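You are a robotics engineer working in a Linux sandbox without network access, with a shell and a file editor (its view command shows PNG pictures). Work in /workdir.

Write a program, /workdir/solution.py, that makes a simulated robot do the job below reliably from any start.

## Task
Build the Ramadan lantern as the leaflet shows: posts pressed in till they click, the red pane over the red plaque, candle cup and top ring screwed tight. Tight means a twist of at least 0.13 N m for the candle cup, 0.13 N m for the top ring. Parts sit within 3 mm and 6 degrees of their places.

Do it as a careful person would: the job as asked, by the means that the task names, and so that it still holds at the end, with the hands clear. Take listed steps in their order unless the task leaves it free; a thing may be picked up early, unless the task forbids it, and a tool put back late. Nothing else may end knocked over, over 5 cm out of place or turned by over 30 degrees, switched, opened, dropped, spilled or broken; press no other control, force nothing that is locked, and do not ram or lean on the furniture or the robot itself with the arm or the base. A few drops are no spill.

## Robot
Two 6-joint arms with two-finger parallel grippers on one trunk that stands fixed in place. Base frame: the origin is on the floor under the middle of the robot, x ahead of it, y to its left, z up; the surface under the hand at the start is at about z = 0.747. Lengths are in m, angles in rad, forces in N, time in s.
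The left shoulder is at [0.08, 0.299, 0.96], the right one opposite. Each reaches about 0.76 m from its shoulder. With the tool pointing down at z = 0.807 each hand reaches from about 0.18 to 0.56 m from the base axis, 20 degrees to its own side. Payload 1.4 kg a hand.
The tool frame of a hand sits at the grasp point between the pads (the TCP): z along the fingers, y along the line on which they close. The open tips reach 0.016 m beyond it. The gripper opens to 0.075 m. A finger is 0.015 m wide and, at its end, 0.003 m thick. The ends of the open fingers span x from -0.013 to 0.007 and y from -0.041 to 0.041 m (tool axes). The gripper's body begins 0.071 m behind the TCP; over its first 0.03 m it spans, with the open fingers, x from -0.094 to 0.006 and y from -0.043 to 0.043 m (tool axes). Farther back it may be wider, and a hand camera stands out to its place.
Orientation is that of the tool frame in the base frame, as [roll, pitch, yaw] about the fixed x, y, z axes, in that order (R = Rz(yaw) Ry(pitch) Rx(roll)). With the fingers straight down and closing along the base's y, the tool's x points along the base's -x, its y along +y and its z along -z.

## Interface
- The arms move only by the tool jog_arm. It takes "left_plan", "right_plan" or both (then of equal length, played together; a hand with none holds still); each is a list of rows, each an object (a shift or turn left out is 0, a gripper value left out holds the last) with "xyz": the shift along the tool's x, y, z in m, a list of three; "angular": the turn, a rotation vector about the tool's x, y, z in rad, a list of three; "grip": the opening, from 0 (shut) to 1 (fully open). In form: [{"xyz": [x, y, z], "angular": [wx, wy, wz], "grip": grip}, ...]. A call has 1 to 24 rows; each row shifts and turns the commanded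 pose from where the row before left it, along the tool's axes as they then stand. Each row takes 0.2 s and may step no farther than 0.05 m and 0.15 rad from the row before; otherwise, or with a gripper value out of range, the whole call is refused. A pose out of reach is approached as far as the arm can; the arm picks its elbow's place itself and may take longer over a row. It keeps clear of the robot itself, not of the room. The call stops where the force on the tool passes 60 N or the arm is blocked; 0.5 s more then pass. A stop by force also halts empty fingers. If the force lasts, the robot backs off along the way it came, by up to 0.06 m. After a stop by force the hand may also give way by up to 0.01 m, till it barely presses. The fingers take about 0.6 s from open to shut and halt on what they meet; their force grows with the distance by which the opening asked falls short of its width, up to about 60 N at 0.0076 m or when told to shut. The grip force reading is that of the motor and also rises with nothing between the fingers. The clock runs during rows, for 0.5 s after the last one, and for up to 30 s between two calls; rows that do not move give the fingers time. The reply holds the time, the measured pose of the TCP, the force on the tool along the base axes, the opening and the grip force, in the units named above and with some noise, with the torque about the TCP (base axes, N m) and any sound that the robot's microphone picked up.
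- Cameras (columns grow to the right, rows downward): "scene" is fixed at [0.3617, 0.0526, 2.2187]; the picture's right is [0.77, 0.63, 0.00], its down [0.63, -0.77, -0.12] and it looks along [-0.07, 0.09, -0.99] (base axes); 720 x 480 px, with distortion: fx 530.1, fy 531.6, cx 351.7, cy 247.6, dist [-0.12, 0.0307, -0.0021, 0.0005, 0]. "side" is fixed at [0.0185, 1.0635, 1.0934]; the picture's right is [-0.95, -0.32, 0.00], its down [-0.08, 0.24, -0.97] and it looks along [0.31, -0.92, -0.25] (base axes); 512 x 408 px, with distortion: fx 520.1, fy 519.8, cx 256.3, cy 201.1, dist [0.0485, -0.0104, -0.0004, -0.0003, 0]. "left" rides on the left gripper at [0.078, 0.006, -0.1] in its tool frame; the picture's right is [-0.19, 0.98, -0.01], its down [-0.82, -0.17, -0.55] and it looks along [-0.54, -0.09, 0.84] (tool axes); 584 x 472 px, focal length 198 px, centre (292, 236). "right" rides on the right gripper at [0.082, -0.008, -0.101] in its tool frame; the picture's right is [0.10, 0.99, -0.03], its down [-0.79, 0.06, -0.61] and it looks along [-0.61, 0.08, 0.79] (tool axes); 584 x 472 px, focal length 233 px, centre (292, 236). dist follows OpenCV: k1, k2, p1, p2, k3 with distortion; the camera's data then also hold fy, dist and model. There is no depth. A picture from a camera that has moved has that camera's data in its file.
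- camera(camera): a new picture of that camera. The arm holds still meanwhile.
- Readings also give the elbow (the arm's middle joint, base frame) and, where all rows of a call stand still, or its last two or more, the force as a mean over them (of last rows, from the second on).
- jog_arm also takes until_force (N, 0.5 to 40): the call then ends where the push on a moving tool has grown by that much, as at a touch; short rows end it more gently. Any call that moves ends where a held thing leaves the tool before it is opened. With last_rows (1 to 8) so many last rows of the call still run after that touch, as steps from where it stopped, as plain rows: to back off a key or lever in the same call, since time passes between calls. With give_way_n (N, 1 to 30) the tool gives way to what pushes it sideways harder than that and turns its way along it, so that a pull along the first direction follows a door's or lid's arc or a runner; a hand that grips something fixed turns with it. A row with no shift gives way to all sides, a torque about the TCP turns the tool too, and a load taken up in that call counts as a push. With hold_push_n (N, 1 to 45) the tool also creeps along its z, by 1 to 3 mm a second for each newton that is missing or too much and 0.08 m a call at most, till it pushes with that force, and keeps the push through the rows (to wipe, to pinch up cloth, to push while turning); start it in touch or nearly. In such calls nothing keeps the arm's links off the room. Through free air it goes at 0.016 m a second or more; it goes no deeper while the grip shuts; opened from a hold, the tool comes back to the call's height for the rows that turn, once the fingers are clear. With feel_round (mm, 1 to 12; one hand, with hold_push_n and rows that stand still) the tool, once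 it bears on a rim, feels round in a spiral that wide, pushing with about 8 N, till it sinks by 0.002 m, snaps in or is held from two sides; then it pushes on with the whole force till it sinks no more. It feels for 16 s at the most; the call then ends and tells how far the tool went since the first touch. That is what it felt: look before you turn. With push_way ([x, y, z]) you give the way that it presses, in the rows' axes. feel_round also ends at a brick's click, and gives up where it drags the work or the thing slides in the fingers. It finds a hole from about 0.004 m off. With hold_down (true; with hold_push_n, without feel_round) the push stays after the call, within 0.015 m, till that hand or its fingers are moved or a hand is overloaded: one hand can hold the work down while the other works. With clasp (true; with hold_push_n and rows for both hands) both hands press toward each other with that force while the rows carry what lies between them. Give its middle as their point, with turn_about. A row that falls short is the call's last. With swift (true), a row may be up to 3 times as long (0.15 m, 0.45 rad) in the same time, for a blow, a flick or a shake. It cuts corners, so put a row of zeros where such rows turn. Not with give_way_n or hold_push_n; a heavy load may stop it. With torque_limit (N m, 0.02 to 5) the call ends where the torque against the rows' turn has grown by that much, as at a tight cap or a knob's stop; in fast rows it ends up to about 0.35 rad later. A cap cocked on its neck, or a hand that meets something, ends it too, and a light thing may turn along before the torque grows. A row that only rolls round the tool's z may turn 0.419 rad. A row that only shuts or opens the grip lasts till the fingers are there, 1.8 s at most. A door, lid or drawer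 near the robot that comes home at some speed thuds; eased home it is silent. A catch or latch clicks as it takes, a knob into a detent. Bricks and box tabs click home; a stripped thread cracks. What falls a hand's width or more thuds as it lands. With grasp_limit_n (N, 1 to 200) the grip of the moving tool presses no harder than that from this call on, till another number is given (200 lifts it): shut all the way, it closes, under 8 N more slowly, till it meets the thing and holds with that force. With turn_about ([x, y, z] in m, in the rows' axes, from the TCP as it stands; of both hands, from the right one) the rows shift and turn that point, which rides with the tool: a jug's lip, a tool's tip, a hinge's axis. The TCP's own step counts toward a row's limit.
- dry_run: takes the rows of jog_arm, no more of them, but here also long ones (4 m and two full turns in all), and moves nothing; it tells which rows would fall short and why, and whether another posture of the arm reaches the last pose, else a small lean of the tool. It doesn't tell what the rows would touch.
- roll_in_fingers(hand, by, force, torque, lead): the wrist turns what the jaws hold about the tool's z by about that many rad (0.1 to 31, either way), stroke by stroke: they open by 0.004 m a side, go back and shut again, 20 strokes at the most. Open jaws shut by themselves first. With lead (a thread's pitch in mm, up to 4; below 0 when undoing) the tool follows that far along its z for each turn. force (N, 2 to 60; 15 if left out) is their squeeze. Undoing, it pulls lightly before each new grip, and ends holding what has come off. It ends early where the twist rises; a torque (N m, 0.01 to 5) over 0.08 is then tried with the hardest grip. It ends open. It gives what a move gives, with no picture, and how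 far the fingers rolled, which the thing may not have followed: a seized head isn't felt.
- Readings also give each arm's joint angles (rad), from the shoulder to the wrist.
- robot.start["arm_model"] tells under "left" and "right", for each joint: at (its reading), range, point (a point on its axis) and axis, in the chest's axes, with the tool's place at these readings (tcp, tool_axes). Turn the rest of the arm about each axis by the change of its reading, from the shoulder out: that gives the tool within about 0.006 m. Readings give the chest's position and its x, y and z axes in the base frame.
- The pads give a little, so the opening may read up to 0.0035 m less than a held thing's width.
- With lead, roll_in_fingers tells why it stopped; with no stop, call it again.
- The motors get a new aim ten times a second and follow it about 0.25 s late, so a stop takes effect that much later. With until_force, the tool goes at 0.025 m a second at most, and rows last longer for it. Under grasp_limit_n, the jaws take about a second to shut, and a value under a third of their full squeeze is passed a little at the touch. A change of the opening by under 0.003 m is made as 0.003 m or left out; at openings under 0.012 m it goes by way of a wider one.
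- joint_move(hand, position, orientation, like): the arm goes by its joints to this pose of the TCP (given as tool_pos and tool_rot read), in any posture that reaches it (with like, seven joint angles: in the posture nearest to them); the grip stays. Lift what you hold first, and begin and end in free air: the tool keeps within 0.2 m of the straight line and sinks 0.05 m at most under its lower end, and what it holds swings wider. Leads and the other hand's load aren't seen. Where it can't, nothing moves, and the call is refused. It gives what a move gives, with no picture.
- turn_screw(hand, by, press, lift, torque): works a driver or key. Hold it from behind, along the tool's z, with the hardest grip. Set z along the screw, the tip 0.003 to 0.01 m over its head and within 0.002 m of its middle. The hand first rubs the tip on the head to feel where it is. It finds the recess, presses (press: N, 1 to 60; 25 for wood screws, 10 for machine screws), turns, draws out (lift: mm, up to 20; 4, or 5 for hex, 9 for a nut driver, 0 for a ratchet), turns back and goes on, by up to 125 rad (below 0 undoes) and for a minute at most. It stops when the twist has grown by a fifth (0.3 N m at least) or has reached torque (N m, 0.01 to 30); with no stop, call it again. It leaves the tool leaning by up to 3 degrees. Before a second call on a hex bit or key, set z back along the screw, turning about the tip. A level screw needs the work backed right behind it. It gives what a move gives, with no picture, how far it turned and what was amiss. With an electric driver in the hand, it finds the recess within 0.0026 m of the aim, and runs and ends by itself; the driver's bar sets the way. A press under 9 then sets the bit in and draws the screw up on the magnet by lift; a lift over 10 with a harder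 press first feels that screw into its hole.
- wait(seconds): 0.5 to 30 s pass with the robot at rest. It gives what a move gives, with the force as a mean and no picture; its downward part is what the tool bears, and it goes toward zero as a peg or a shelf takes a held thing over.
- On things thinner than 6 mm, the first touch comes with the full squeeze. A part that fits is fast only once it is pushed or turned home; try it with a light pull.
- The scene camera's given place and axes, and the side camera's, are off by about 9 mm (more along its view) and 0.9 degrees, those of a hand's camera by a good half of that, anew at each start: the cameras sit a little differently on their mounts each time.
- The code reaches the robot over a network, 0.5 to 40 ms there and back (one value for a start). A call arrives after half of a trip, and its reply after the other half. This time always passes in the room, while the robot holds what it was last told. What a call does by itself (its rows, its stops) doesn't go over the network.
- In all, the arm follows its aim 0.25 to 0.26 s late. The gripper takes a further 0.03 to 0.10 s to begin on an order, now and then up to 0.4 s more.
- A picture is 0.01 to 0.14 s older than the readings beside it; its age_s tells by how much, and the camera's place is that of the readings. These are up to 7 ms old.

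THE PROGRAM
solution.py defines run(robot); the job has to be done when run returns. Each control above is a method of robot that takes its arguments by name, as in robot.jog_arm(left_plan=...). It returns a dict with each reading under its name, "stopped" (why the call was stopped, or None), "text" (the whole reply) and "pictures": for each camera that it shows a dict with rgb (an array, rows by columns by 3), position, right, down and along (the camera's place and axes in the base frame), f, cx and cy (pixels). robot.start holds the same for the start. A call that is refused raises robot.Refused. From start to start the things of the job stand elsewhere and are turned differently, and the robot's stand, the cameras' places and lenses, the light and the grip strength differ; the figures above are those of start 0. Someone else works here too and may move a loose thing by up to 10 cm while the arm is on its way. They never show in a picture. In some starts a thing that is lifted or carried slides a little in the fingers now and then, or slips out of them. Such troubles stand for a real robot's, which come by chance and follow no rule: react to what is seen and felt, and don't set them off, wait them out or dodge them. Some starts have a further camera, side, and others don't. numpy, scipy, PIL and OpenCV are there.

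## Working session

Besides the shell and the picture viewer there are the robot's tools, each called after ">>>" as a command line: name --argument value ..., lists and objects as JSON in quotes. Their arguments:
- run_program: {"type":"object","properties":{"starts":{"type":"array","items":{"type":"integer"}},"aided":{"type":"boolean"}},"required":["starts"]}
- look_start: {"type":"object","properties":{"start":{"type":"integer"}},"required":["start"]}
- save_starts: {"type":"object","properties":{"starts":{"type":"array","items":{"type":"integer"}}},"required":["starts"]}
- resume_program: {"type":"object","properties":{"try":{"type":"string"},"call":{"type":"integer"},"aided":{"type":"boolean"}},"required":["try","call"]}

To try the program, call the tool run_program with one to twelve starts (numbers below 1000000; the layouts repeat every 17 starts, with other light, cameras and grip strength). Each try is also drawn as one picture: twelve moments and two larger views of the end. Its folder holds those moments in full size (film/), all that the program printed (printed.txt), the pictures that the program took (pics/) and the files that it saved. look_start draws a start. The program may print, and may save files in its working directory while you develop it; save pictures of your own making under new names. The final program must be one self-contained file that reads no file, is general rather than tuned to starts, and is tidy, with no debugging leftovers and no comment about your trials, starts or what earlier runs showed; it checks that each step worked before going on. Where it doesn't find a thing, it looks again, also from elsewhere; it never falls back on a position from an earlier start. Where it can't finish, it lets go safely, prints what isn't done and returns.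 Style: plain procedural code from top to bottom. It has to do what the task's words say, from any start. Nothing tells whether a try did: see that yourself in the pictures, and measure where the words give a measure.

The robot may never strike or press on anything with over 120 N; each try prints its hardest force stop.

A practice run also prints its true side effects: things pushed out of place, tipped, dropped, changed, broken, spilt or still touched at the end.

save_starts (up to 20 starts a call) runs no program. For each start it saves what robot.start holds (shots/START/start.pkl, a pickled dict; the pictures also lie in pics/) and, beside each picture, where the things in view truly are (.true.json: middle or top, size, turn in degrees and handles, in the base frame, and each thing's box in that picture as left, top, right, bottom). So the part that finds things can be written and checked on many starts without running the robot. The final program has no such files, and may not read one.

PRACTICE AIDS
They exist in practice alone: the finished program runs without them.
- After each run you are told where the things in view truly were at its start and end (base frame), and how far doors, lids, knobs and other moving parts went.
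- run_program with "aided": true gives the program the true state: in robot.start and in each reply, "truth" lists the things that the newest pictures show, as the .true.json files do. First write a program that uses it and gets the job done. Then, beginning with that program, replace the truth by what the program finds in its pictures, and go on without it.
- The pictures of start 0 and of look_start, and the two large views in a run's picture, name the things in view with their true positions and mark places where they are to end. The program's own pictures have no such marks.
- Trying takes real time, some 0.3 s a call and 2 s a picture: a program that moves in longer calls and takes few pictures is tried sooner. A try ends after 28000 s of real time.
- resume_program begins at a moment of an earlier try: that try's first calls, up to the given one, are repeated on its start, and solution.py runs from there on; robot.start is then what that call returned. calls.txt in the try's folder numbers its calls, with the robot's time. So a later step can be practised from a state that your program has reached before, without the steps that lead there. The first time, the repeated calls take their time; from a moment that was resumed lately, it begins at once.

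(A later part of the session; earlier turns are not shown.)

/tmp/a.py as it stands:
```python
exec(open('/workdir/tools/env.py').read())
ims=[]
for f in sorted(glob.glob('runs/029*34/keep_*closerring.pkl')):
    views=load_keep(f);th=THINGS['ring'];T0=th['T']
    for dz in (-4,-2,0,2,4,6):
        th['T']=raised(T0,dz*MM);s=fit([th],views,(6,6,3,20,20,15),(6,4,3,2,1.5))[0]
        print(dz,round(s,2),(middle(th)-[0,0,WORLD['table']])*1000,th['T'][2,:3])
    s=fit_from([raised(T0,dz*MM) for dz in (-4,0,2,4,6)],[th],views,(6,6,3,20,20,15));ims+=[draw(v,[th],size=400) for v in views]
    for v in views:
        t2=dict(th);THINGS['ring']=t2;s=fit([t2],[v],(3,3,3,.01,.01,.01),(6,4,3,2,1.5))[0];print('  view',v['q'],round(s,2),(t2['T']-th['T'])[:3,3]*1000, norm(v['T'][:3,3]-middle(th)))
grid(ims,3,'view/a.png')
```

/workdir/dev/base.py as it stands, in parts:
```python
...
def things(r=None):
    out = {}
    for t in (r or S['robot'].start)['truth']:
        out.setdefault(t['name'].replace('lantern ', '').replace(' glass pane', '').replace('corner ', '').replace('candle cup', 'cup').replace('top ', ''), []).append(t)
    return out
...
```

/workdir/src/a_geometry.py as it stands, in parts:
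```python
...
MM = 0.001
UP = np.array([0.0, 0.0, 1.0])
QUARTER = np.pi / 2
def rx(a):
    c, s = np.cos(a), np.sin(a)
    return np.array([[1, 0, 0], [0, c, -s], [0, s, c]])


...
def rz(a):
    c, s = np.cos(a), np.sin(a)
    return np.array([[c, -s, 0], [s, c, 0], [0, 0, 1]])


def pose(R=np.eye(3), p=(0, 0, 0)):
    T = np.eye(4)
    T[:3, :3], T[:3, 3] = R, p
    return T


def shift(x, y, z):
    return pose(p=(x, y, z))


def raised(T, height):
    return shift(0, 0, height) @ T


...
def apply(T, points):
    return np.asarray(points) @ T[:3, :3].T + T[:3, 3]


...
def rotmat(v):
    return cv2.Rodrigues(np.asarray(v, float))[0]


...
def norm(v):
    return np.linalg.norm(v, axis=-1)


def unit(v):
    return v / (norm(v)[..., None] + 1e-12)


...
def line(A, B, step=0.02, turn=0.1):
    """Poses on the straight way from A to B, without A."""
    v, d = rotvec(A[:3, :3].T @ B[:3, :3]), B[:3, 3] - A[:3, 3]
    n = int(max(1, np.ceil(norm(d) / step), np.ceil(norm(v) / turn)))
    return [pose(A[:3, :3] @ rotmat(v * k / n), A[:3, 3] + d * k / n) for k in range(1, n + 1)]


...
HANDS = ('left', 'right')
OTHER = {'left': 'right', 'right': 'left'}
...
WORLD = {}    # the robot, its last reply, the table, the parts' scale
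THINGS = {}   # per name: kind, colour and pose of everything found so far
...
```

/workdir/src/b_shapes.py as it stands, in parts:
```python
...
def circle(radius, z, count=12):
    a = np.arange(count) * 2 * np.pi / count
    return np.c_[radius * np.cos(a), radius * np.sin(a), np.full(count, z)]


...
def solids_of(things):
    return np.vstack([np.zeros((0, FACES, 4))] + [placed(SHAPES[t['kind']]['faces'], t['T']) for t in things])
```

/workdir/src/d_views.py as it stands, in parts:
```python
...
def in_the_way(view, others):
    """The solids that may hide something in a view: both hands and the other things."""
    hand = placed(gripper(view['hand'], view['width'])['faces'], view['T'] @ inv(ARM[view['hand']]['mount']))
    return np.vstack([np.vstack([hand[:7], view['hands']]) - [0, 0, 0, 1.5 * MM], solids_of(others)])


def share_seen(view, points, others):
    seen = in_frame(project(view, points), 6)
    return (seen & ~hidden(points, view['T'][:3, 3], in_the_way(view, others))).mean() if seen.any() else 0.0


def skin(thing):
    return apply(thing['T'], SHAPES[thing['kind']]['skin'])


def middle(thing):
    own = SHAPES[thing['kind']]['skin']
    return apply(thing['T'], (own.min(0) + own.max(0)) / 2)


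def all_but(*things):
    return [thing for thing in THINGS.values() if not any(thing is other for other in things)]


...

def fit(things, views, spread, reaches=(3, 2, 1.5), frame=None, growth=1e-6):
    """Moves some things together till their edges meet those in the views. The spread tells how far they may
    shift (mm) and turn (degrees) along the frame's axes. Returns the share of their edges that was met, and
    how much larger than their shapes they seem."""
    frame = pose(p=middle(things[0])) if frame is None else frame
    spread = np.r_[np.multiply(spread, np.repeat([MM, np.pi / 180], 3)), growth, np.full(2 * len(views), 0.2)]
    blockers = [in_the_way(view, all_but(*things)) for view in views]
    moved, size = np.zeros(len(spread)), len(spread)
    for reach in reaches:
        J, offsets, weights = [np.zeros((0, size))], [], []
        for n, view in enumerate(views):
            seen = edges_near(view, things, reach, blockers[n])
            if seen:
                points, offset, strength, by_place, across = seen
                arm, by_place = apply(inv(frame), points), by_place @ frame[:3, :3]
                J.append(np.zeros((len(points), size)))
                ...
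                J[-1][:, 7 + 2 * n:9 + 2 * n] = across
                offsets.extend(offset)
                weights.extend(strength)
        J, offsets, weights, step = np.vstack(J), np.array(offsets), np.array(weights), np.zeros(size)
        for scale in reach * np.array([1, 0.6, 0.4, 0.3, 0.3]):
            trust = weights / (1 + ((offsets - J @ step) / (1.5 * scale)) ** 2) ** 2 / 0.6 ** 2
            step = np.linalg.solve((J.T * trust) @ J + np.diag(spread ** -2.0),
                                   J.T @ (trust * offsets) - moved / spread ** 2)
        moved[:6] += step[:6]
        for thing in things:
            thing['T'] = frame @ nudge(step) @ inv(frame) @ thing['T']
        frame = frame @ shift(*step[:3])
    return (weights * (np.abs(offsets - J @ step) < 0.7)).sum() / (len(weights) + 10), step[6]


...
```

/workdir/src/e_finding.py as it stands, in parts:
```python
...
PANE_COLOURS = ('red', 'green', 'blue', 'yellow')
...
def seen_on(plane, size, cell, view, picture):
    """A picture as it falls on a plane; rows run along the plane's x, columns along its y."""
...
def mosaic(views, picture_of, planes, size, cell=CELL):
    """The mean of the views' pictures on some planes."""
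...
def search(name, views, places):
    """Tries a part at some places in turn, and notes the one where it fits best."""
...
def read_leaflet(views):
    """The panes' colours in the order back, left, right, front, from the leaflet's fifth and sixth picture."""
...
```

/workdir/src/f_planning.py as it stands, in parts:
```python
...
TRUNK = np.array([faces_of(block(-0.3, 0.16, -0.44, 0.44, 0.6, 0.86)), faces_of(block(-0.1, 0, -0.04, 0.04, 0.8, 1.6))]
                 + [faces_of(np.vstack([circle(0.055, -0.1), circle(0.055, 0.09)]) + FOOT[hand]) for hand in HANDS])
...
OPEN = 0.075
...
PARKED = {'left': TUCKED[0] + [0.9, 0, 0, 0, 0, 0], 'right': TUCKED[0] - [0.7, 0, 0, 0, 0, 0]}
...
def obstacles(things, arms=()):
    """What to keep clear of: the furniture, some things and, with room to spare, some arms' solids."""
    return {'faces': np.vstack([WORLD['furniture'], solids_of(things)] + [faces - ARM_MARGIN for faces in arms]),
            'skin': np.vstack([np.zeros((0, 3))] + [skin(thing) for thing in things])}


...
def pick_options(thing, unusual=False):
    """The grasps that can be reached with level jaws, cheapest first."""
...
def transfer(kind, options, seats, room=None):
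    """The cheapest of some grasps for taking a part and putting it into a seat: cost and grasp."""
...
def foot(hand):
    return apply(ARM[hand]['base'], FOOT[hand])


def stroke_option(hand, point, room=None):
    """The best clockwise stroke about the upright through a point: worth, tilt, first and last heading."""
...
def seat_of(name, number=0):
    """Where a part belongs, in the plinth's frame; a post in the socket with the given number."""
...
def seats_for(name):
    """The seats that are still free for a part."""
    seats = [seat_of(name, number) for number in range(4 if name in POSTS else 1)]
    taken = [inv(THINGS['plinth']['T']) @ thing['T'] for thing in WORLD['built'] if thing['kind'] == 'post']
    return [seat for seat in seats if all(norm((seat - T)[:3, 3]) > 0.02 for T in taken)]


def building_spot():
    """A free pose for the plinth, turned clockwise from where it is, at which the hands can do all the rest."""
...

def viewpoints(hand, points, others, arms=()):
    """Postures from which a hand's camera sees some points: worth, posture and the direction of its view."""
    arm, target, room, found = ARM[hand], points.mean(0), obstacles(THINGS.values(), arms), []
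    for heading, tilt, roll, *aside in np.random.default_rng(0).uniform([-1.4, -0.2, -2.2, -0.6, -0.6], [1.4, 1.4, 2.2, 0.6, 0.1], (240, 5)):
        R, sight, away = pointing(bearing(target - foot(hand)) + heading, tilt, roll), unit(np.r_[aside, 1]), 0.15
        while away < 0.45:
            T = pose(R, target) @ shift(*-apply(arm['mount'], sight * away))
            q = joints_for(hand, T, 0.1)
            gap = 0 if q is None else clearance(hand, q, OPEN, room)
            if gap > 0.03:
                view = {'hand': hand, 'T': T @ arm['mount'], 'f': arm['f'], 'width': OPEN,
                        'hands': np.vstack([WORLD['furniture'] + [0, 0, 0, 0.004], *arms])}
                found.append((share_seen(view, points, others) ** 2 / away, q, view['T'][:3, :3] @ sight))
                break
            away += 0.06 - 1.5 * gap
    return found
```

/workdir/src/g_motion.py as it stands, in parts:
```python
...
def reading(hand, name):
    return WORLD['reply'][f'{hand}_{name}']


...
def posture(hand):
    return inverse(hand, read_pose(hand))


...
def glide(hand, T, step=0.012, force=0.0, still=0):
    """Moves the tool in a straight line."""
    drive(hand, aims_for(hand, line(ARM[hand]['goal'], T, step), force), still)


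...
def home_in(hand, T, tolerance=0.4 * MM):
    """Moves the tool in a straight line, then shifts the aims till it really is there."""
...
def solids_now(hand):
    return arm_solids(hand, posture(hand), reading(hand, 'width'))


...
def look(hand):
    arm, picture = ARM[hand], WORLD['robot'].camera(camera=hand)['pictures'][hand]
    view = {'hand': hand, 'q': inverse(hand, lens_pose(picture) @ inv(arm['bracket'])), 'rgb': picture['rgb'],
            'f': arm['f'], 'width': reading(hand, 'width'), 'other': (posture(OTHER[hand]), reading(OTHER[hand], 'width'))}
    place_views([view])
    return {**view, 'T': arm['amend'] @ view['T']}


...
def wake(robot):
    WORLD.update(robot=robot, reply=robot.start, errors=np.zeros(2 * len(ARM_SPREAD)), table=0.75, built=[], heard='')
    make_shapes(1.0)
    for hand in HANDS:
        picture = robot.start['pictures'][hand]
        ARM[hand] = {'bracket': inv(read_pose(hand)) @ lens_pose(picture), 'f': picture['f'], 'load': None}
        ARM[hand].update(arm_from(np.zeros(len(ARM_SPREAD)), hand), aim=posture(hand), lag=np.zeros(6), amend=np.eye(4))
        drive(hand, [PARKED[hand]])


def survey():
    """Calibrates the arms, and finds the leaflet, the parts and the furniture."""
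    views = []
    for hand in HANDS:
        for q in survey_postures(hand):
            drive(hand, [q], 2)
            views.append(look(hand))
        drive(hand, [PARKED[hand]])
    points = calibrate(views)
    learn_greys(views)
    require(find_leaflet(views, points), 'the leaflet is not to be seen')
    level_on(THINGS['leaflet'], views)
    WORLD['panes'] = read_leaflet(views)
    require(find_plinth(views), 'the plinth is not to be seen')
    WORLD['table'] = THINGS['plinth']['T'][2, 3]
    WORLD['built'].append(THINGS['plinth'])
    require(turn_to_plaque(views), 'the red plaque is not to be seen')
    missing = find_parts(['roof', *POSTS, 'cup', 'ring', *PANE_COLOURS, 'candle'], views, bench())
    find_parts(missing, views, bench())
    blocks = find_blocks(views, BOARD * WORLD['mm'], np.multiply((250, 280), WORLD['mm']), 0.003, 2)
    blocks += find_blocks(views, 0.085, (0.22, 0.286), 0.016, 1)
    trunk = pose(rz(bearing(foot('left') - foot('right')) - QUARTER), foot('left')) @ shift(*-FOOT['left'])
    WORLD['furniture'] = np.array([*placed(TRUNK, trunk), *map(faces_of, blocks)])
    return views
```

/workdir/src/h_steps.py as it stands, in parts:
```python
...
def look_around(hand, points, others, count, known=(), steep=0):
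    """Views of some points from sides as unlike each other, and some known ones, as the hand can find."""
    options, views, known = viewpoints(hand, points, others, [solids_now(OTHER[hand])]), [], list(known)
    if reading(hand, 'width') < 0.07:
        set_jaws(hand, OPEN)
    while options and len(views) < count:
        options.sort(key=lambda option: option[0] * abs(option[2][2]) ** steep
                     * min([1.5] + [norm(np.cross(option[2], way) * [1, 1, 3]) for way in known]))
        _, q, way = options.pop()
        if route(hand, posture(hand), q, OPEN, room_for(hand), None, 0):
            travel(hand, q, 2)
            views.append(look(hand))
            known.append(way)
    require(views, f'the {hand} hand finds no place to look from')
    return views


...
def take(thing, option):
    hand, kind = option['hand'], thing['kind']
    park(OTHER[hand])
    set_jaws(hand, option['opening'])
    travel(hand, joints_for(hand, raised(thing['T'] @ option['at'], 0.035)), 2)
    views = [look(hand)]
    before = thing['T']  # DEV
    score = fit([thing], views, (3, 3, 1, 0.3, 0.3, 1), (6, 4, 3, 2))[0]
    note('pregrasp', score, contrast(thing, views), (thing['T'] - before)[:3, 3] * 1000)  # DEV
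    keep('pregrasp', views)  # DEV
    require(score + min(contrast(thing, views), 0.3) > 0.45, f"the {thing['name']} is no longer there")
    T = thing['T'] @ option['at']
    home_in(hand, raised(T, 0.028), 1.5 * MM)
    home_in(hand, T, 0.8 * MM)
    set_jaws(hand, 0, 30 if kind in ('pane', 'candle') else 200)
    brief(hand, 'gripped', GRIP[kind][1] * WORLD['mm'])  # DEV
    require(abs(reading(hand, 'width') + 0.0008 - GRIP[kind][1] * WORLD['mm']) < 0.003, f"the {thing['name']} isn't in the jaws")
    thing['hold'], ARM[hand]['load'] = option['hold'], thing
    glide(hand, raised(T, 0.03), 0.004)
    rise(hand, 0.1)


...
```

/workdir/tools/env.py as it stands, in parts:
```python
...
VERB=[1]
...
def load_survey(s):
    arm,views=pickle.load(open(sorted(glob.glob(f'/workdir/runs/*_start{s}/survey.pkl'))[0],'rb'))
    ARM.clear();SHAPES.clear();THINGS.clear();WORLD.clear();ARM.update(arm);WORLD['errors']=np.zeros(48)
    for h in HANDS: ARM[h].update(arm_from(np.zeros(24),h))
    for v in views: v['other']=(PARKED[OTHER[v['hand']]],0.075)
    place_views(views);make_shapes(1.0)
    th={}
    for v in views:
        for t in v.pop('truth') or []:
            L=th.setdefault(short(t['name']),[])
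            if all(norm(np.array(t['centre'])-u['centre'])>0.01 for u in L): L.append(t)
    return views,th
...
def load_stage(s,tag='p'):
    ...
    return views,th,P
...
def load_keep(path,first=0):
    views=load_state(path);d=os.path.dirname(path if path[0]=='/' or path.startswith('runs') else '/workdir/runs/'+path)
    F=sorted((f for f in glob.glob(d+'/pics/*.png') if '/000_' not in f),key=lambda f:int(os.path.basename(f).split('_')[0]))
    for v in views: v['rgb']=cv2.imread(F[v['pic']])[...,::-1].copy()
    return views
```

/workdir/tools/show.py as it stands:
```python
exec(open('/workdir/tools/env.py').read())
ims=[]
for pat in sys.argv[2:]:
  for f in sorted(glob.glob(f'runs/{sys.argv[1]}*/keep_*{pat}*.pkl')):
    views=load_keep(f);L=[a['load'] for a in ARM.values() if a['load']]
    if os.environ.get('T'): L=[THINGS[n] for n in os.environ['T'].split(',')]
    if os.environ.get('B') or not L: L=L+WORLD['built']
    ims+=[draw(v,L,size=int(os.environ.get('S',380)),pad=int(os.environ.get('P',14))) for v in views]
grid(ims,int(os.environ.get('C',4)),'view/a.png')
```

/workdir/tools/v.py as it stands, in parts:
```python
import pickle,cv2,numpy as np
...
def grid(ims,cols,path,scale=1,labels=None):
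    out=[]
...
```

View /workdir/view/a.png

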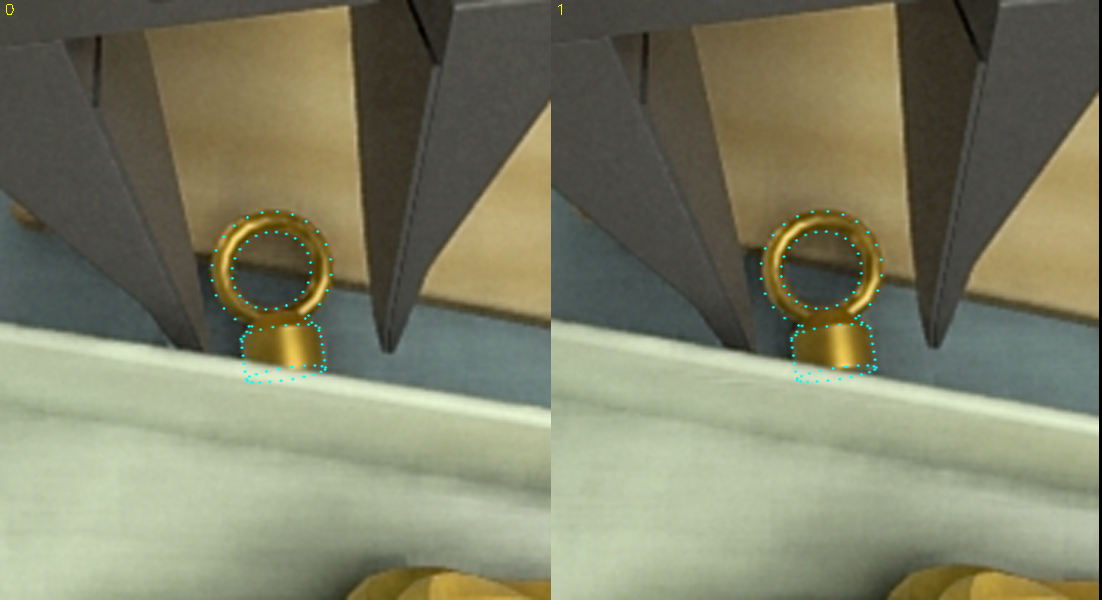

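```bash
cd /workdir && python3 - <<'EOF'
def sub(p,*pairs):
    p='src/'+p;s=open(p).read()
    for a,b in zip(pairs[::2],pairs[1::2]):
        assert s.count(a)==1,(p,a,s.count(a));s=s.replace(a,b)
    open(p,'w').write(s)
open('tools/sub.py','w').write('''import glob
def sub(p,*pairs):
    p=glob.glob('/workdir/src/'+p+'*')[0];s=open(p).read()
    for a,b in zip(pairs[::2],pairs[1::2]):
        assert s.count(a)==1,(p,a,s.count(a));s=s.replace(a,b)
    open(p,'w').write(s)
def redef(p,name,text):
    """replace a top-level function"""
    import re
    p=glob.glob('/workdir/src/'+p+'*')[0];s=open(p).read()
    m=re.search(r'^def '+name+r'\\(.*?(?=\\n\\n\\n|\\n*\\Z)',s,re.S|re.M);assert m,name
    s=s[:m.start()]+text.strip('\\n')+s[m.end():] if text.strip() else s[:m.start()]+s[m.end()+3:]
    open(p,'w').write(s)
''')
sub('d_views.py',
'''    """The solids that may hide something in a view: both hands and the other things."""''',
'''    """The solids that may hide something in a view: both hands, the furniture and the other things."""''',
'''    return np.vstack([np.vstack([hand[:7], view['hands']]) - [0, 0, 0, 1.5 * MM], solids_of(others)])''',
'''    return np.vstack([np.vstack([hand[:7], view['hands']]) - [0, 0, 0, 1.5 * MM],
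                      WORLD['furniture'] + [0, 0, 0, 4 * MM], solids_of(others)])''',
'''frame=None, growth=1e-6):''','''frame=None, growth=1e-6):''',
'''growth, np.full(2 * len(views), 0.2)]
    blockers = [in_the_way(view, all_but(*things)) for view in views]
''','''growth, [v['slack'] for v in views for _ in 'xy']]
    views, blockers = [dict(view) for view in views], [in_the_way(view, all_but(*things)) for view in views]
''',
'''        moved[:6] += step[:6]
''','''        moved += step * (np.arange(size) != 6)
        for view, (x, y) in zip(views, step[7:].reshape(-1, 2)):
            view['T'] = view['T'] @ pose(rotmat([y / view['f'], -x / view['f'], 0]))
''')
sub('f_planning.py',
'''                view = {'hand': hand, 'T': T @ arm['mount'], 'f': arm['f'], 'width': OPEN,
                        'hands': np.vstack([WORLD['furniture'] + [0, 0, 0, 0.004], *arms])}''',
'''                view = {'hand': hand, 'T': T @ arm['mount'], 'f': arm['f'], 'width': OPEN, 'hands': other_arm}''',
'def viewpoints(hand, points, others, arms=()):','def viewpoints(hand, points, others, other_arm):',
'obstacles(THINGS.values(), arms), []','obstacles(THINGS.values(), [other_arm]), []')
sub('g_motion.py',
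"""            'f': arm['f'], 'width': reading(hand, 'width'), 'other': (posture(OTHER[hand]), reading(OTHER[hand], 'width'))}""",
"""            'f': arm['f'], 'slack': 0.2, 'width': reading(hand, 'width'),
            'other': (posture(OTHER[hand]), reading(OTHER[hand], 'width'))}""",
"table=0.75, built=[], heard='')","table=0.75,\n                 furniture=TRUNK, built=[], done=[], heard='')")
sub('h_steps.py',
"viewpoints(hand, points, others, [solids_now(OTHER[hand])])","viewpoints(hand, points, others, solids_now(OTHER[hand]))",
"            views.append(look(hand))\n","            views.append({**look(hand), 'slack': 1.0})\n",
"""    home_in(hand, T, 0.8 * MM)
""","""    home_in(hand, raised(T, 0.005), 0.8 * MM)
    glide(hand, T, 0.003)
""")
s=open('tools/env.py').read()
s=s.replace("for v in views: v['other']=(PARKED[OTHER[v['hand']]],0.075)","WORLD['furniture']=TRUNK\n    for v in views: v['other']=(PARKED[OTHER[v['hand']]],0.075);v['slack']=0.2")
s=s.replace("for v in views: v['rgb']=","for v in views: v.setdefault('slack',1.0 if 'closer' in path else 0.2);v['rgb']=")
open('tools/env.py','w').write(s)
EOF
python3 /tmp/a.py | grep -v view; cat tools/det.py
cat > tools/t3.py <<'EOF'
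exec(open('/workdir/tools/env.py').read())
VERB[0]=0
for s in map(int,sys.argv[1:]):
    views,th,P=load_stage(s,'d');mm=WORLD['mm'];WORLD['panes']=read_leaflet(views);pl=THINGS['plinth'];WORLD['built']=[pl]
    out=[];t=time.time()
    for n in ['cup','candle','post 1','post 2','post 3','post 4',*WORLD['panes'],'roof','ring']:
        if n=='candle':
            out.append('cupstroke %.1f'%max(stroke_option(h,pl['T'][:3,3]+0.043*UP,obstacles(all_but(THINGS['cup'])))[0] for h in HANDS))
            t0=time.time();T=building_spot();out.append(f"[{time.time()-t0:.0f}s move {norm((T-pl['T'])[:3,3])*1000:.0f} r {[round(1000*norm((T[:3,3]-foot(h))[:2])) for h in HANDS]}]");pl['T']=T;THINGS['cup']['T']=T@seat_of('cup')
        thing=THINGS[n];seats=[pl['T']@x for x in seats_for(n)];po=pick_options(thing)
        c,o=transfer(thing['kind'],po,seats,obstacles(all_but(thing)));thing['T']=seat=seats[0];WORLD['built'].append(thing)
        out.append(f"{n[:2]} "+(f"{c:.1f}{o['hand'][0]}{np.degrees(np.arctan2(-o['at'][2,0],-o['at'][2,2])):.0f}" if o else f'NONE({len(po)})'))
    out.append('stroke %.1f'%max(stroke_option(h,seat[:3,3]+0.03*UP,obstacles(all_but(thing)))[0] for h in HANDS))
    print(s,round(time.time()-t),' '.join(out),flush=True)
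EOF
(python3 tools/t3.py 0 1 2 3 4 5 6 7 8 > /tmp/o1 2>&1 & python3 tools/t3.py 9 10 11 12 13 14 15 16 > /tmp/o2 2>&1; wait); cat /tmp/o1 /tmp/o2
```

```text
-4 0.42 [391.07 585.85   7.78] [-0.17  0.99 -0.01]
-2 0.59 [389.84 585.28  13.2 ] [-0.12  0.99  0.04]
0 0.61 [389.81 585.23  13.35] [-0.13  0.99  0.05]
2 0.66 [389.79 585.04  13.57] [-0.12  0.99  0.05]
4 0.7 [390.49 584.53  13.56] [-0.06  0.99  0.11]
6 0.68 [390.49 584.25  14.23] [-0.12  0.98  0.14]
-4 0.43 [390.59 585.15  10.61] [-0.15  0.99  0.03]
-2 0.6 [390.24 585.11  12.64] [-0.08  1.    0.05]
0 0.67 [390.39 584.54  13.  ] [-0.04  1.    0.08]
2 0.76 [390.49 584.04  13.51] [-0.03  0.99  0.12]
4 0.6 [390.88 584.06  14.61] [-0.16  0.97  0.17]
6 0.52 [390.19 584.51  16.11] [-0.2   0.98  0.07]
exec(open('/workdir/tools/env.py').read())
VERB[0]=int(os.environ.get('V',1))
for s in map(int,sys.argv[1:]):
    views,th,P=load_stage(s);t=[time.time()]
    miss=find_parts(['roof','post 1','post 2','post 3','post 4','cup','ring'],views,bench());t.append(time.time())
    miss+=find_parts([*PANE_COLOURS,'candle'],views,bench());t.append(time.time())
    miss=find_parts(miss,views,bench())
    names=[n for n in THINGS if n.split()[0] in th and n!='leaflet'];A=np.array([middle(THINGS[n]) for n in names]);W=np.eye(4)
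    for it in range(4):
        TT=[min(th[n.split()[0]],key=lambda t:norm(apply(W,a)-t['centre'])) for n,a in zip(names,A)];B=np.array([t['centre'] for t in TT])
        w=norm(apply(W,A)-B)<[0.05,0.02,0.01,0.006][it];a,b=A[w].mean(0),B[w].mean(0)
        R=Rotation.align_vectors(np.r_[B[w]-b,[UP*9]],np.r_[A[w]-a,[UP*9]])[0].as_matrix();W=pose(R,b-R@a)
    out=[]
    for n,a,tt in zip(names,A,TT):
        k=THINGS[n]['kind'];dy=np.degrees(wrap(bearing((W@THINGS[n]['T'])[:3,0])-np.radians(tt['yaw']),2*np.pi/SYMMETRY[k])) if SYMMETRY[k] else 0
        e=(apply(W,a)-tt['centre'])*1000
        out.append(f"{n[:2]} {THINGS[n]['score']*100:.0f}"+(f"[{e[0]:.0f} {e[1]:.0f} {e[2]:.0f} y{dy:.0f}]" if np.abs(e).max()>2 or abs(dy)>3 else ''))
    print(s,np.diff(t).round(),f"s {WORLD['mm']*1000/(th['plinth'][0]['size'][0]/0.132):.3f}",miss,' '.join(out),flush=True)
    pickle.dump((ARM,WORLD,THINGS,W),open(f'view/cal/d{s}.pkl','wb'))
grid([draw(v,[t],size=300) for n,t in THINGS.items() if n not in('post 2','post 3','post 4','blue') for v in best_views(t,views,3)[::2]],6,'view/a.png')
0 13 cu 0.2l15 cupstroke 3.6 [8s move 46 r [347, 480]] ca 0.1r15 po 0.2l15 po 0.2l15 po 0.2l15 po 0.2l15 ye 1.0r25 gr 0.4r25 bl 0.6r35 re 0.5l25 ro 0.1r25 ri 1.6l67 stroke 3.6
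1 12 cu 0.2l15 cupstroke 3.6 [7s move 159 r [337, 460]] ca 0.1r25 po 0.2l15 po 0.2l15 po 0.2l15 po 0.2l15 gr 0.6r35 ye 0.5r25 bl 1.2r35 re 0.4r25 ro 0.1r25 ri 2.8l91 stroke 3.2
2 17 cu 0.2l25 cupstroke 3.6 [13s move 150 r [446, 385]] ca 0.1r15 po 0.2l15 po 0.2l15 po 0.2l15 po 0.2l15 gr 0.5r25 bl 1.2r15 ye 0.5r25 re 0.4r15 ro 0.2r15 ri 2.1l75 stroke 3.0
3 9 cu 0.2l15 cupstroke 3.6 [5s move 70 r [362, 731]] ca 0.2l35 po 0.2l15 po 0.2l15 po 0.2l15 po 0.2l15 gr 1.5l45 bl 1.2l45 ye 0.6l35 re NONE(2) ro 0.2l15 ri 1.5l75 stroke 3.6
4 12 cu 0.2l0 cupstroke 3.6 [6s move 84 r [371, 776]] ca 3.0l65 po 0.2l25 po 0.2l15 po 0.2l15 po 0.2l15 ye 1.8l45 gr NONE(2) bl NONE(3) re 1.7l45 ro 0.2l25 ri 2.4l-60 stroke 3.2
5 39 cu 0.2l15 cupstroke 3.6 [28s move 160 r [352, 436]] ca 0.1r15 po 0.2l15 po 0.2l15 po 0.2l15 po 0.2l15 gr 1.8r25 bl 0.4r25 ye 0.4r25 re 0.7r35 ro 0.1r15 ri 2.3l90 stroke 3.6
6 18 cu 0.2l15 cupstroke 3.6 [12s move 68 r [345, 799]] ca 0.2l15 po 0.2l15 po 0.2l15 po 0.2l25 po 0.2l15 bl 0.5l25 ye 1.4l45 gr 0.5l25 re 1.0l35 ro 0.2l15 ri 1.5l75 stroke 3.6
7 13 cu 0.2l25 cupstroke 3.6 [10s move 178 r [373, 459]] ca 0.1r25 po 0.2l15 po 0.2l15 po 0.2l15 po 0.2l15 bl 0.4r25 ye 0.4r25 gr 0.6r35 re 0.6r35 ro 0.1r15 ri 4.2l-62 stroke 2.8
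8 11 cu 0.2l15 cupstroke 3.6 [7s move 63 r [329, 779]] ca 0.2l35 po 0.2l15 po 0.2l15 po 0.2l15 po 0.2l15 bl 0.6l35 ye 0.5l25 gr 2.2l52 re 0.9l35 ro 0.2l15 ri NONE(0) stroke 3.2
9 12 cu 0.2l15 cupstroke 3.6 [7s move 58 r [344, 759]] ca 0.3l45 po 0.2l15 po 0.2l15 po 0.2l15 po 0.2l15 ye 3.0l51 gr 1.2l45 bl 3.9l55 re 0.7l35 ro 0.2l25 ri 1.5l75 stroke 3.0
10 27 cu 0.1l15 cupstroke 3.6 [22s move 98 r [365, 430]] ca 0.1r15 po 0.2l15 po 0.2l15 po 0.2l15 po 0.2l15 ye 1.3r25 gr 0.4r25 bl 0.5r25 re 0.6r35 ro 0.1r15 ri 1.5l75 stroke 2.8
11 17 cu 0.1l15 cupstroke 3.6 [11s move 132 r [360, 418]] ca 0.1r15 po 0.2l15 po 0.2l15 po 0.2l15 po 0.2l15 ye 0.5r25 gr 0.6r35 bl 0.5r25 re 0.4r25 ro 0.1r15 ri 2.2r52 stroke 2.8
12 9 cu 0.4l52 cupstroke 2.0 [6s move 170 r [382, 477]] ca 0.2r35 po 0.2l15 po 0.2l15 po 0.2l15 po 0.2l15 ye 0.5r35 gr 1.7r45 bl 0.9r35 re 0.4r25 ro 0.1r25 ri 1.6l82 stroke 3.2
13 12 cu 0.1l15 cupstroke 3.6 [9s move 145 r [355, 460]] ca 0.1r15 po 0.2l15 po 0.2l15 po 0.2l15 po 0.2l15 bl 0.6r35 gr 0.5r35 ye 0.4r25 re 0.4r25 ro 0.1r15 ri 2.2l90 stroke 3.6
14 21 cu 0.2l-0 cupstroke 3.6 [16s move 114 r [353, 440]] ca 0.1r15 po 0.1l15 po 0.1l15 po 0.1l15 po 0.1l15 gr 0.5r25 bl 0.4r15 ye 0.4r25 re 0.6r35 ro 0.1r15 ri 1.6l75 stroke 3.6
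15 15 cu 0.1l15 cupstroke 3.6 [11s move 132 r [347, 428]] ca 0.1r15 po 0.2l15 po 0.2l15 po 0.2l15 po 0.2l15 bl 0.4r25 ye 0.6r35 gr 0.5r15 re 0.4r15 ro 0.1r15 ri 1.6l82 stroke 3.6
16 18 cu 0.1l15 cupstroke 3.6 [13s move 188 r [334, 450]] ca 0.1r15 po 0.2l15 po 0.2l15 po 0.2l15 po 0.2l15 gr 0.4r25 bl 0.4r25 ye 0.6r35 re 0.6r35 ro 0.1r15 ri 2.1l60 stroke 3.4
```

```bash
cd /workdir && cat > tools/plan.py <<'EOF'
exec(open('/workdir/tools/env.py').read())
VERB[0]=0
def plan(views,extra=()):
    c=0.002;corner=shift(-0.25,-0.45,WORLD['table']+0.006);size=np.array([560,760])
    im=mosaic(views,lambda v:v['rgb'],[corner],size,c)[0].clip(0,255).astype(np.uint8).copy()
    px=lambda P:((np.asarray(P)[...,:2]-corner[:2,3])/c)[...,::-1].round().astype(np.int32)
    for t in THINGS.values(): cv2.polylines(im,[cv2.convexHull(px(skin(t)))],True,(0,255,255),1)
    for h in HANDS:
        for r in (0.05,0.3,0.5): cv2.circle(im,tuple(map(int,px(foot(h)))),int(r/c),(255,0,255),1)
    for P in extra: cv2.polylines(im,[cv2.convexHull(px(P))],True,(255,0,0),1)
    return im[::-1,::-1]
if __name__=='__main__':
    ims=[]
    for s in map(int,sys.argv[1:]):
        views,th,P=load_stage(s,'d');ims.append(plan(views))
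        print(s,[(n,[round(norm((middle(THINGS[n])-foot(h))[:2]),2) for h in HANDS]) for n in (*PANE_COLOURS,'ring','candle')])
    grid(ims,2,'view/a.png')
EOF
python3 tools/plan.py 3 4 8 9 | sed 's/np.float64//g'
```

```text
3 [('red', [(0.65), (0.69)]), ('green', [(0.63), (0.63)]), ('blue', [(0.61), (0.59)]), ('yellow', [(0.57), (0.51)]), ('ring', [(0.31), (0.88)]), ('candle', [(0.58), (0.67)])]
4 [('red', [(0.65), (0.68)]), ('green', [(0.71), (0.86)]), ('blue', [(0.68), (0.81)]), ('yellow', [(0.65), (0.73)]), ('ring', [(0.35), (0.93)]), ('candle', [(0.7), (0.88)])]
8 [('red', [(0.58), (0.62)]), ('green', [(0.62), (0.69)]), ('blue', [(0.56), (0.58)]), ('yellow', [(0.53), (0.54)]), ('ring', [(0.48), (1.08)]), ('candle', [(0.56), (0.78)])]
9 [('red', [(0.56), (0.57)]), ('green', [(0.59), (0.64)]), ('blue', [(0.66), (0.71)]), ('yellow', [(0.61), (0.66)]), ('ring', [(0.31), (0.89)]), ('candle', [(0.63), (0.78)])]
```

View /workdir/view/a.png

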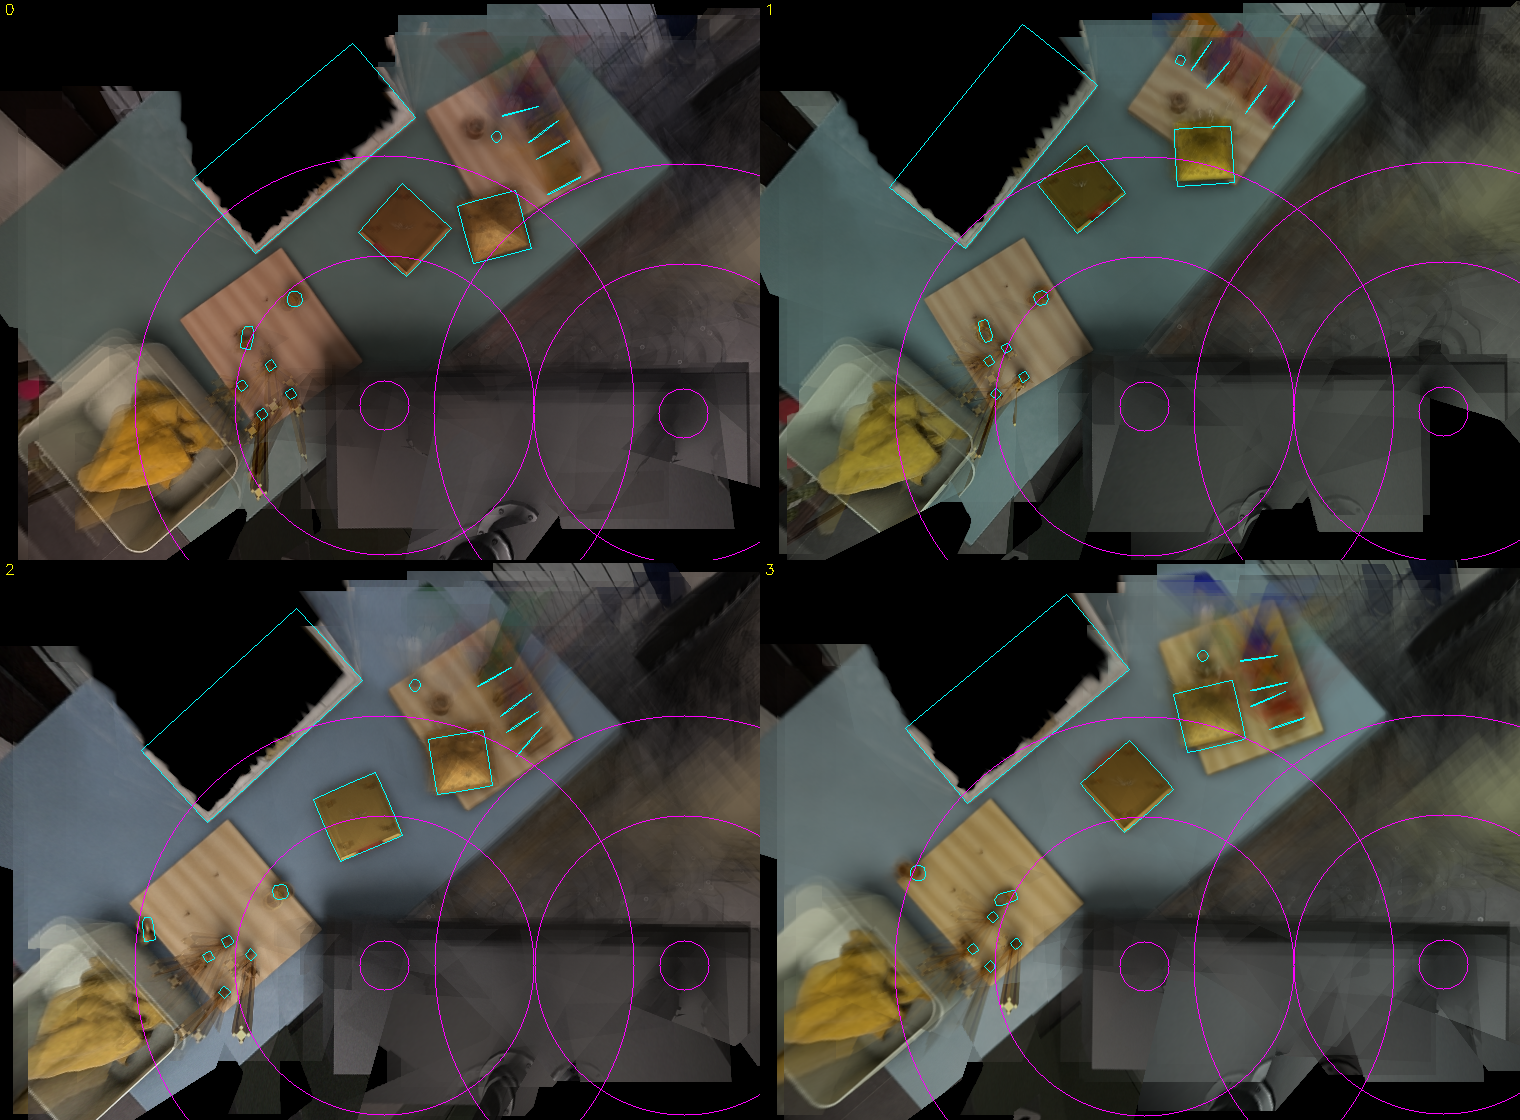

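```bash
cd /workdir && B=1 S=800 C=2 P=10 python3 tools/show.py 029_start19 0793 0761
```

```text
(no output)
```

View /workdir/view/a.png

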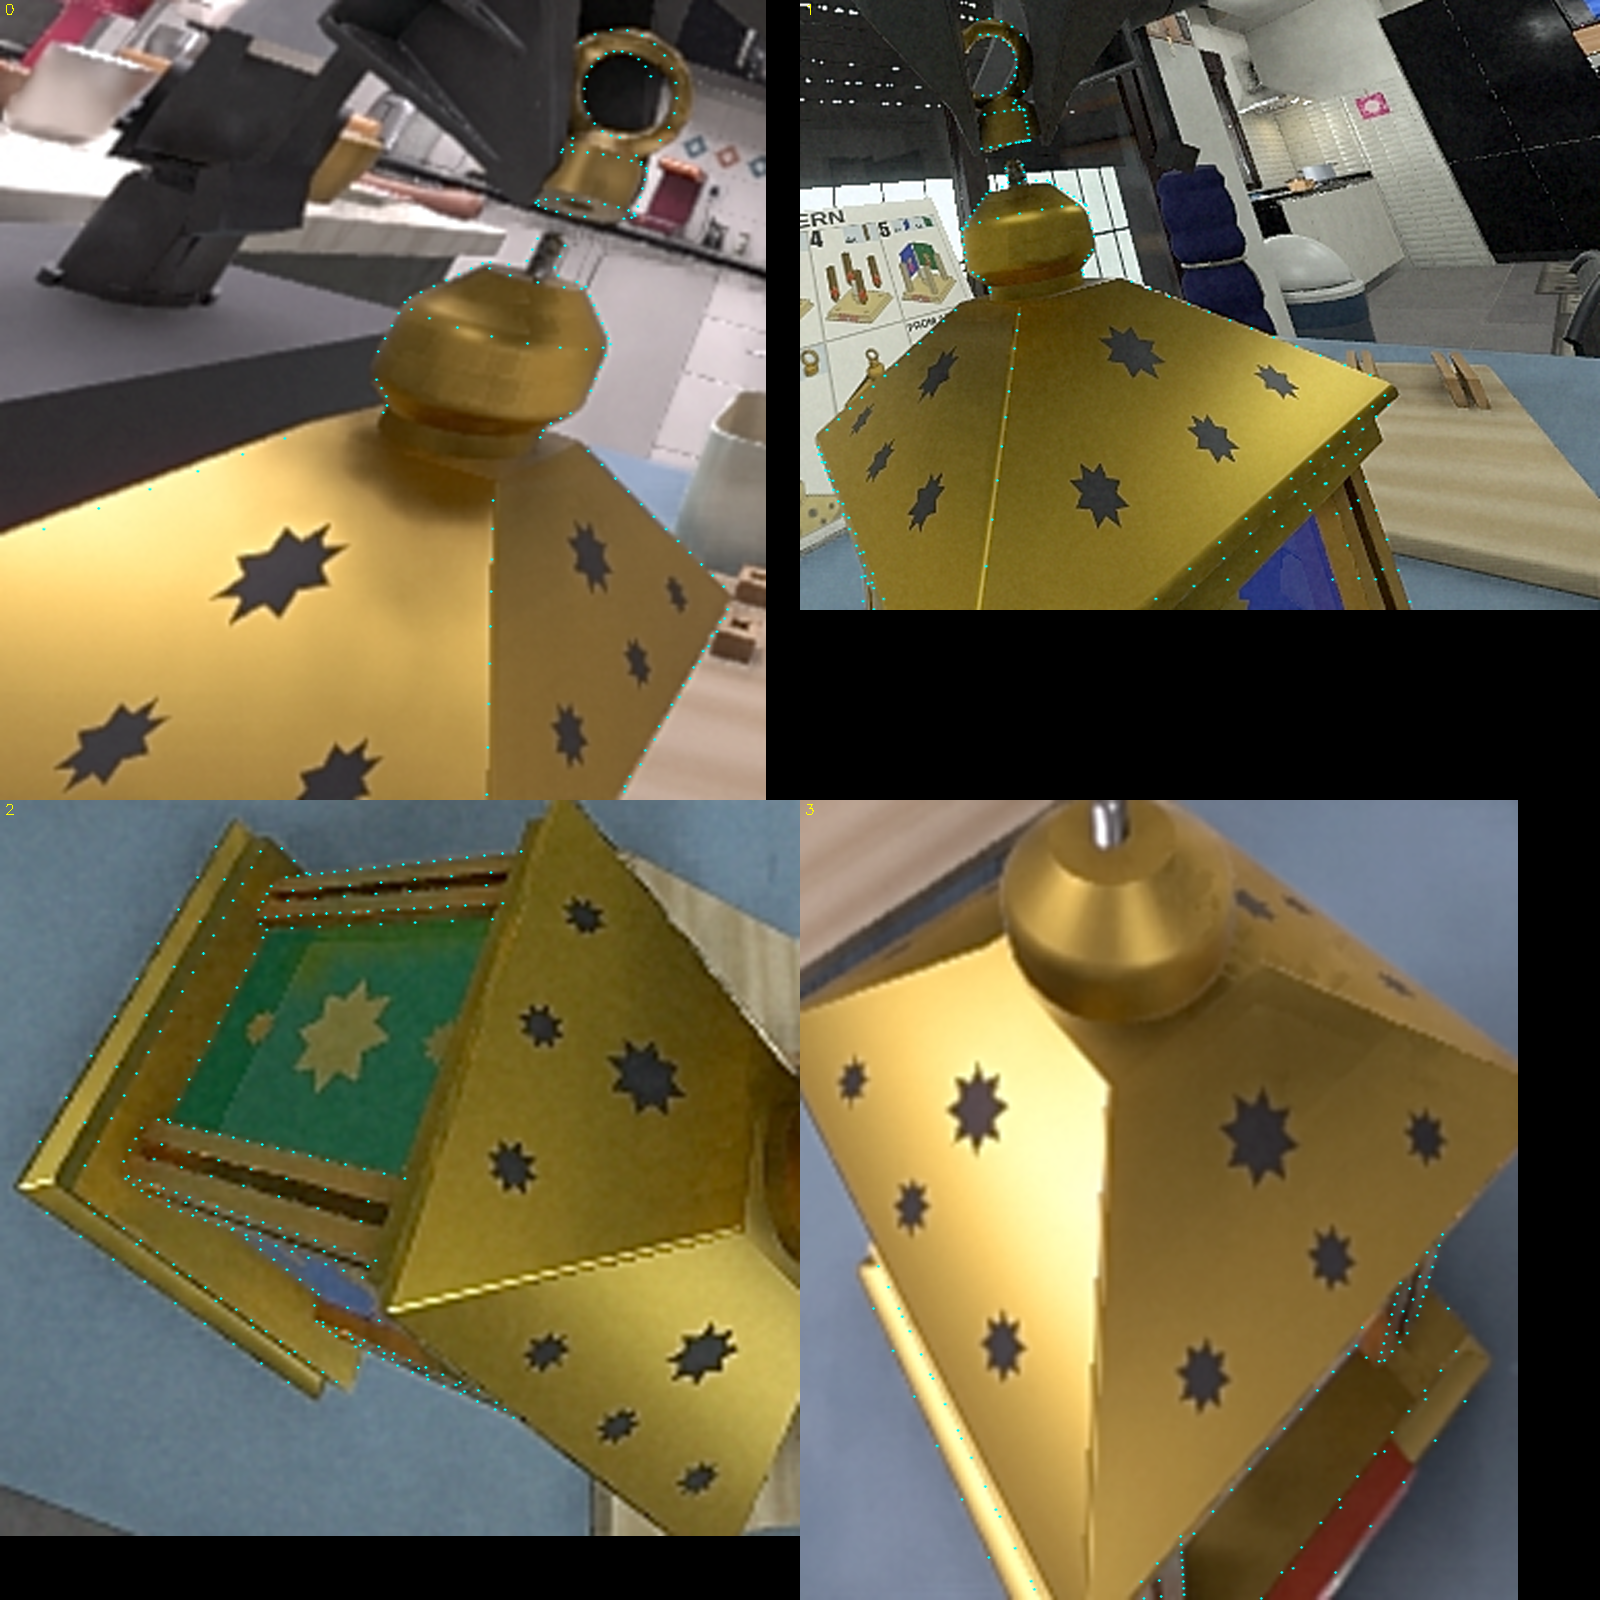

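```bash
cd /workdir && cat > /tmp/a.py <<'EOF'
exec(open('/workdir/tools/env.py').read())
ims=[]
for f in sorted(glob.glob('runs/029*/keep_*closerroof.pkl')+glob.glob('runs/029*/keep_*seatedroof.pkl')):
    views=load_keep(f);th=THINGS['roof'];mm=WORLD['mm']
    print(f,fit([th],views,(3,3,3,3,3,3),growth=0.03))
    slope=np.arctan2(36,43);c=[]
    for v in views:
      for k in range(4):
        F=th['T']@pose(rz(k*QUARTER))@pose(rx(slope),np.array([0,-60,10])*mm)
        d=v['T'][:3,3]-apply(F,[0,0.025,0]);s=share_seen(v,apply(F,np.array([[-30,12,1],[30,12,1],[0,30,1]])*mm),[th])
        c.append((s*(unit(d)@F[:3,2])/norm(d),F,v))
    _,F,v=max(c,key=lambda x:x[0])
    im=seen_on(F@shift(-50*mm,-5*mm,0),(800,480),mm/8,v,v['rgb']).transpose(1,0,2).copy()
    for x in range(-50,50,10): cv2.line(im,((x+50)*8,0),((x+50)*8,480),(0,255,255),1)
    for y in range(0,55,10): cv2.line(im,(0,(y+5)*8),(800,(y+5)*8),(0,255,255),1)
    g=seen_on(F@shift(-50*mm,-5*mm,0),(800,480),mm/8,v,v['rgb']).transpose(1,0,2).astype(float);m=((g[...,0]-g[...,2])<0.5*np.median((g[...,0]-g[...,2])[80:300,250:550])).astype(np.uint8)
    n,l,st,ce=cv2.connectedComponentsWithStats(m)
    for i in range(1,n):
        if 800<st[i,4]<12000: print('   ',ce[i]/8-[50,5],st[i,2:4]/16,np.sqrt(st[i,4]/64/np.pi))
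    ims.append(im[::-1])
grid(ims,2,'view/a.png')
EOF
python3 /tmp/a.py
```

```text
runs/029_start19/keep_0733_closerroof.pkl (np.float64(0.694553195660628), np.float64(-0.004915724644499541))
    [-0.16 12.91] [3.81 3.62] 3.521244777809826
    [27.64 15.08] [3.94 3.88] 3.6098214589711954
    [-27.96  14.99] [3.5  3.31] 3.3273436445353775
    [-0.  33.9] [6.12 6.19] 5.560649358444775
    [-47.36  46.5 ] [ 3.94 12.06] 5.522505406967425
    [48.7  49.83] [1.62 7.  ] 2.998708769569344
    [32.15 52.75] [3.06 2.44] 2.414342517278911
    [-31.79  52.94] [2.75 2.25] 2.143734820769229
runs/029_start19/keep_0761_seatedroof.pkl (np.float64(0.6936815698815076), np.float64(0.0009658883114031765))
    [-45.96  -3.19] [4.19 2.  ] 3.029237063625442
    [-11.57  -1.55] [8.5  0.88] 2.3946923692365694
    [ 0.37 10.22] [3.56 3.44] 3.3659831418701875
    [-27.86  12.12] [3.5  3.44] 3.2525113564197463
    [28.54 12.58] [3.69 3.56] 3.48860710808173
    [ 0.37 31.81] [6.81 6.56] 6.02554739362646
runs/029_start34/keep_0797_closerroof.pkl (np.float64(0.6559723428126016), np.float64(-0.005010087685728593))
    [-1.18 10.19] [3.56 3.25] 3.307854642750767
    [26.76 12.4 ] [4.   3.81] 3.709707398903224
    [-29.1   12.15] [3.12 3.06] 2.9645129471560074
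    [-1.1 31.5] [6.   5.81] 5.380177067238444
    [-30.64  51.11] [4.06 4.  ] 3.5528828328522106
    [33.01 51.54] [3.5  3.44] 3.0201933176461155
runs/029_start34/keep_0847_seatedroof.pkl (np.float64(0.6781796271431326), np.float64(-0.0002516586445196728))
    [-31.03  -2.71] [19.31  2.44] 7.240967239591426
    [ 0.85 10.92] [3.56 3.38] 3.3295850349172396
    [-27.27  12.96] [3.62 3.5 ] 3.322107852708671
    [28.94 13.13] [3.12 3.12] 3.0837489926614885
    [47.3  34.21] [ 4.94 15.5 ] 6.24523083972543
    [ 0.74 32.56] [6.56 6.25] 5.797545562065006
```

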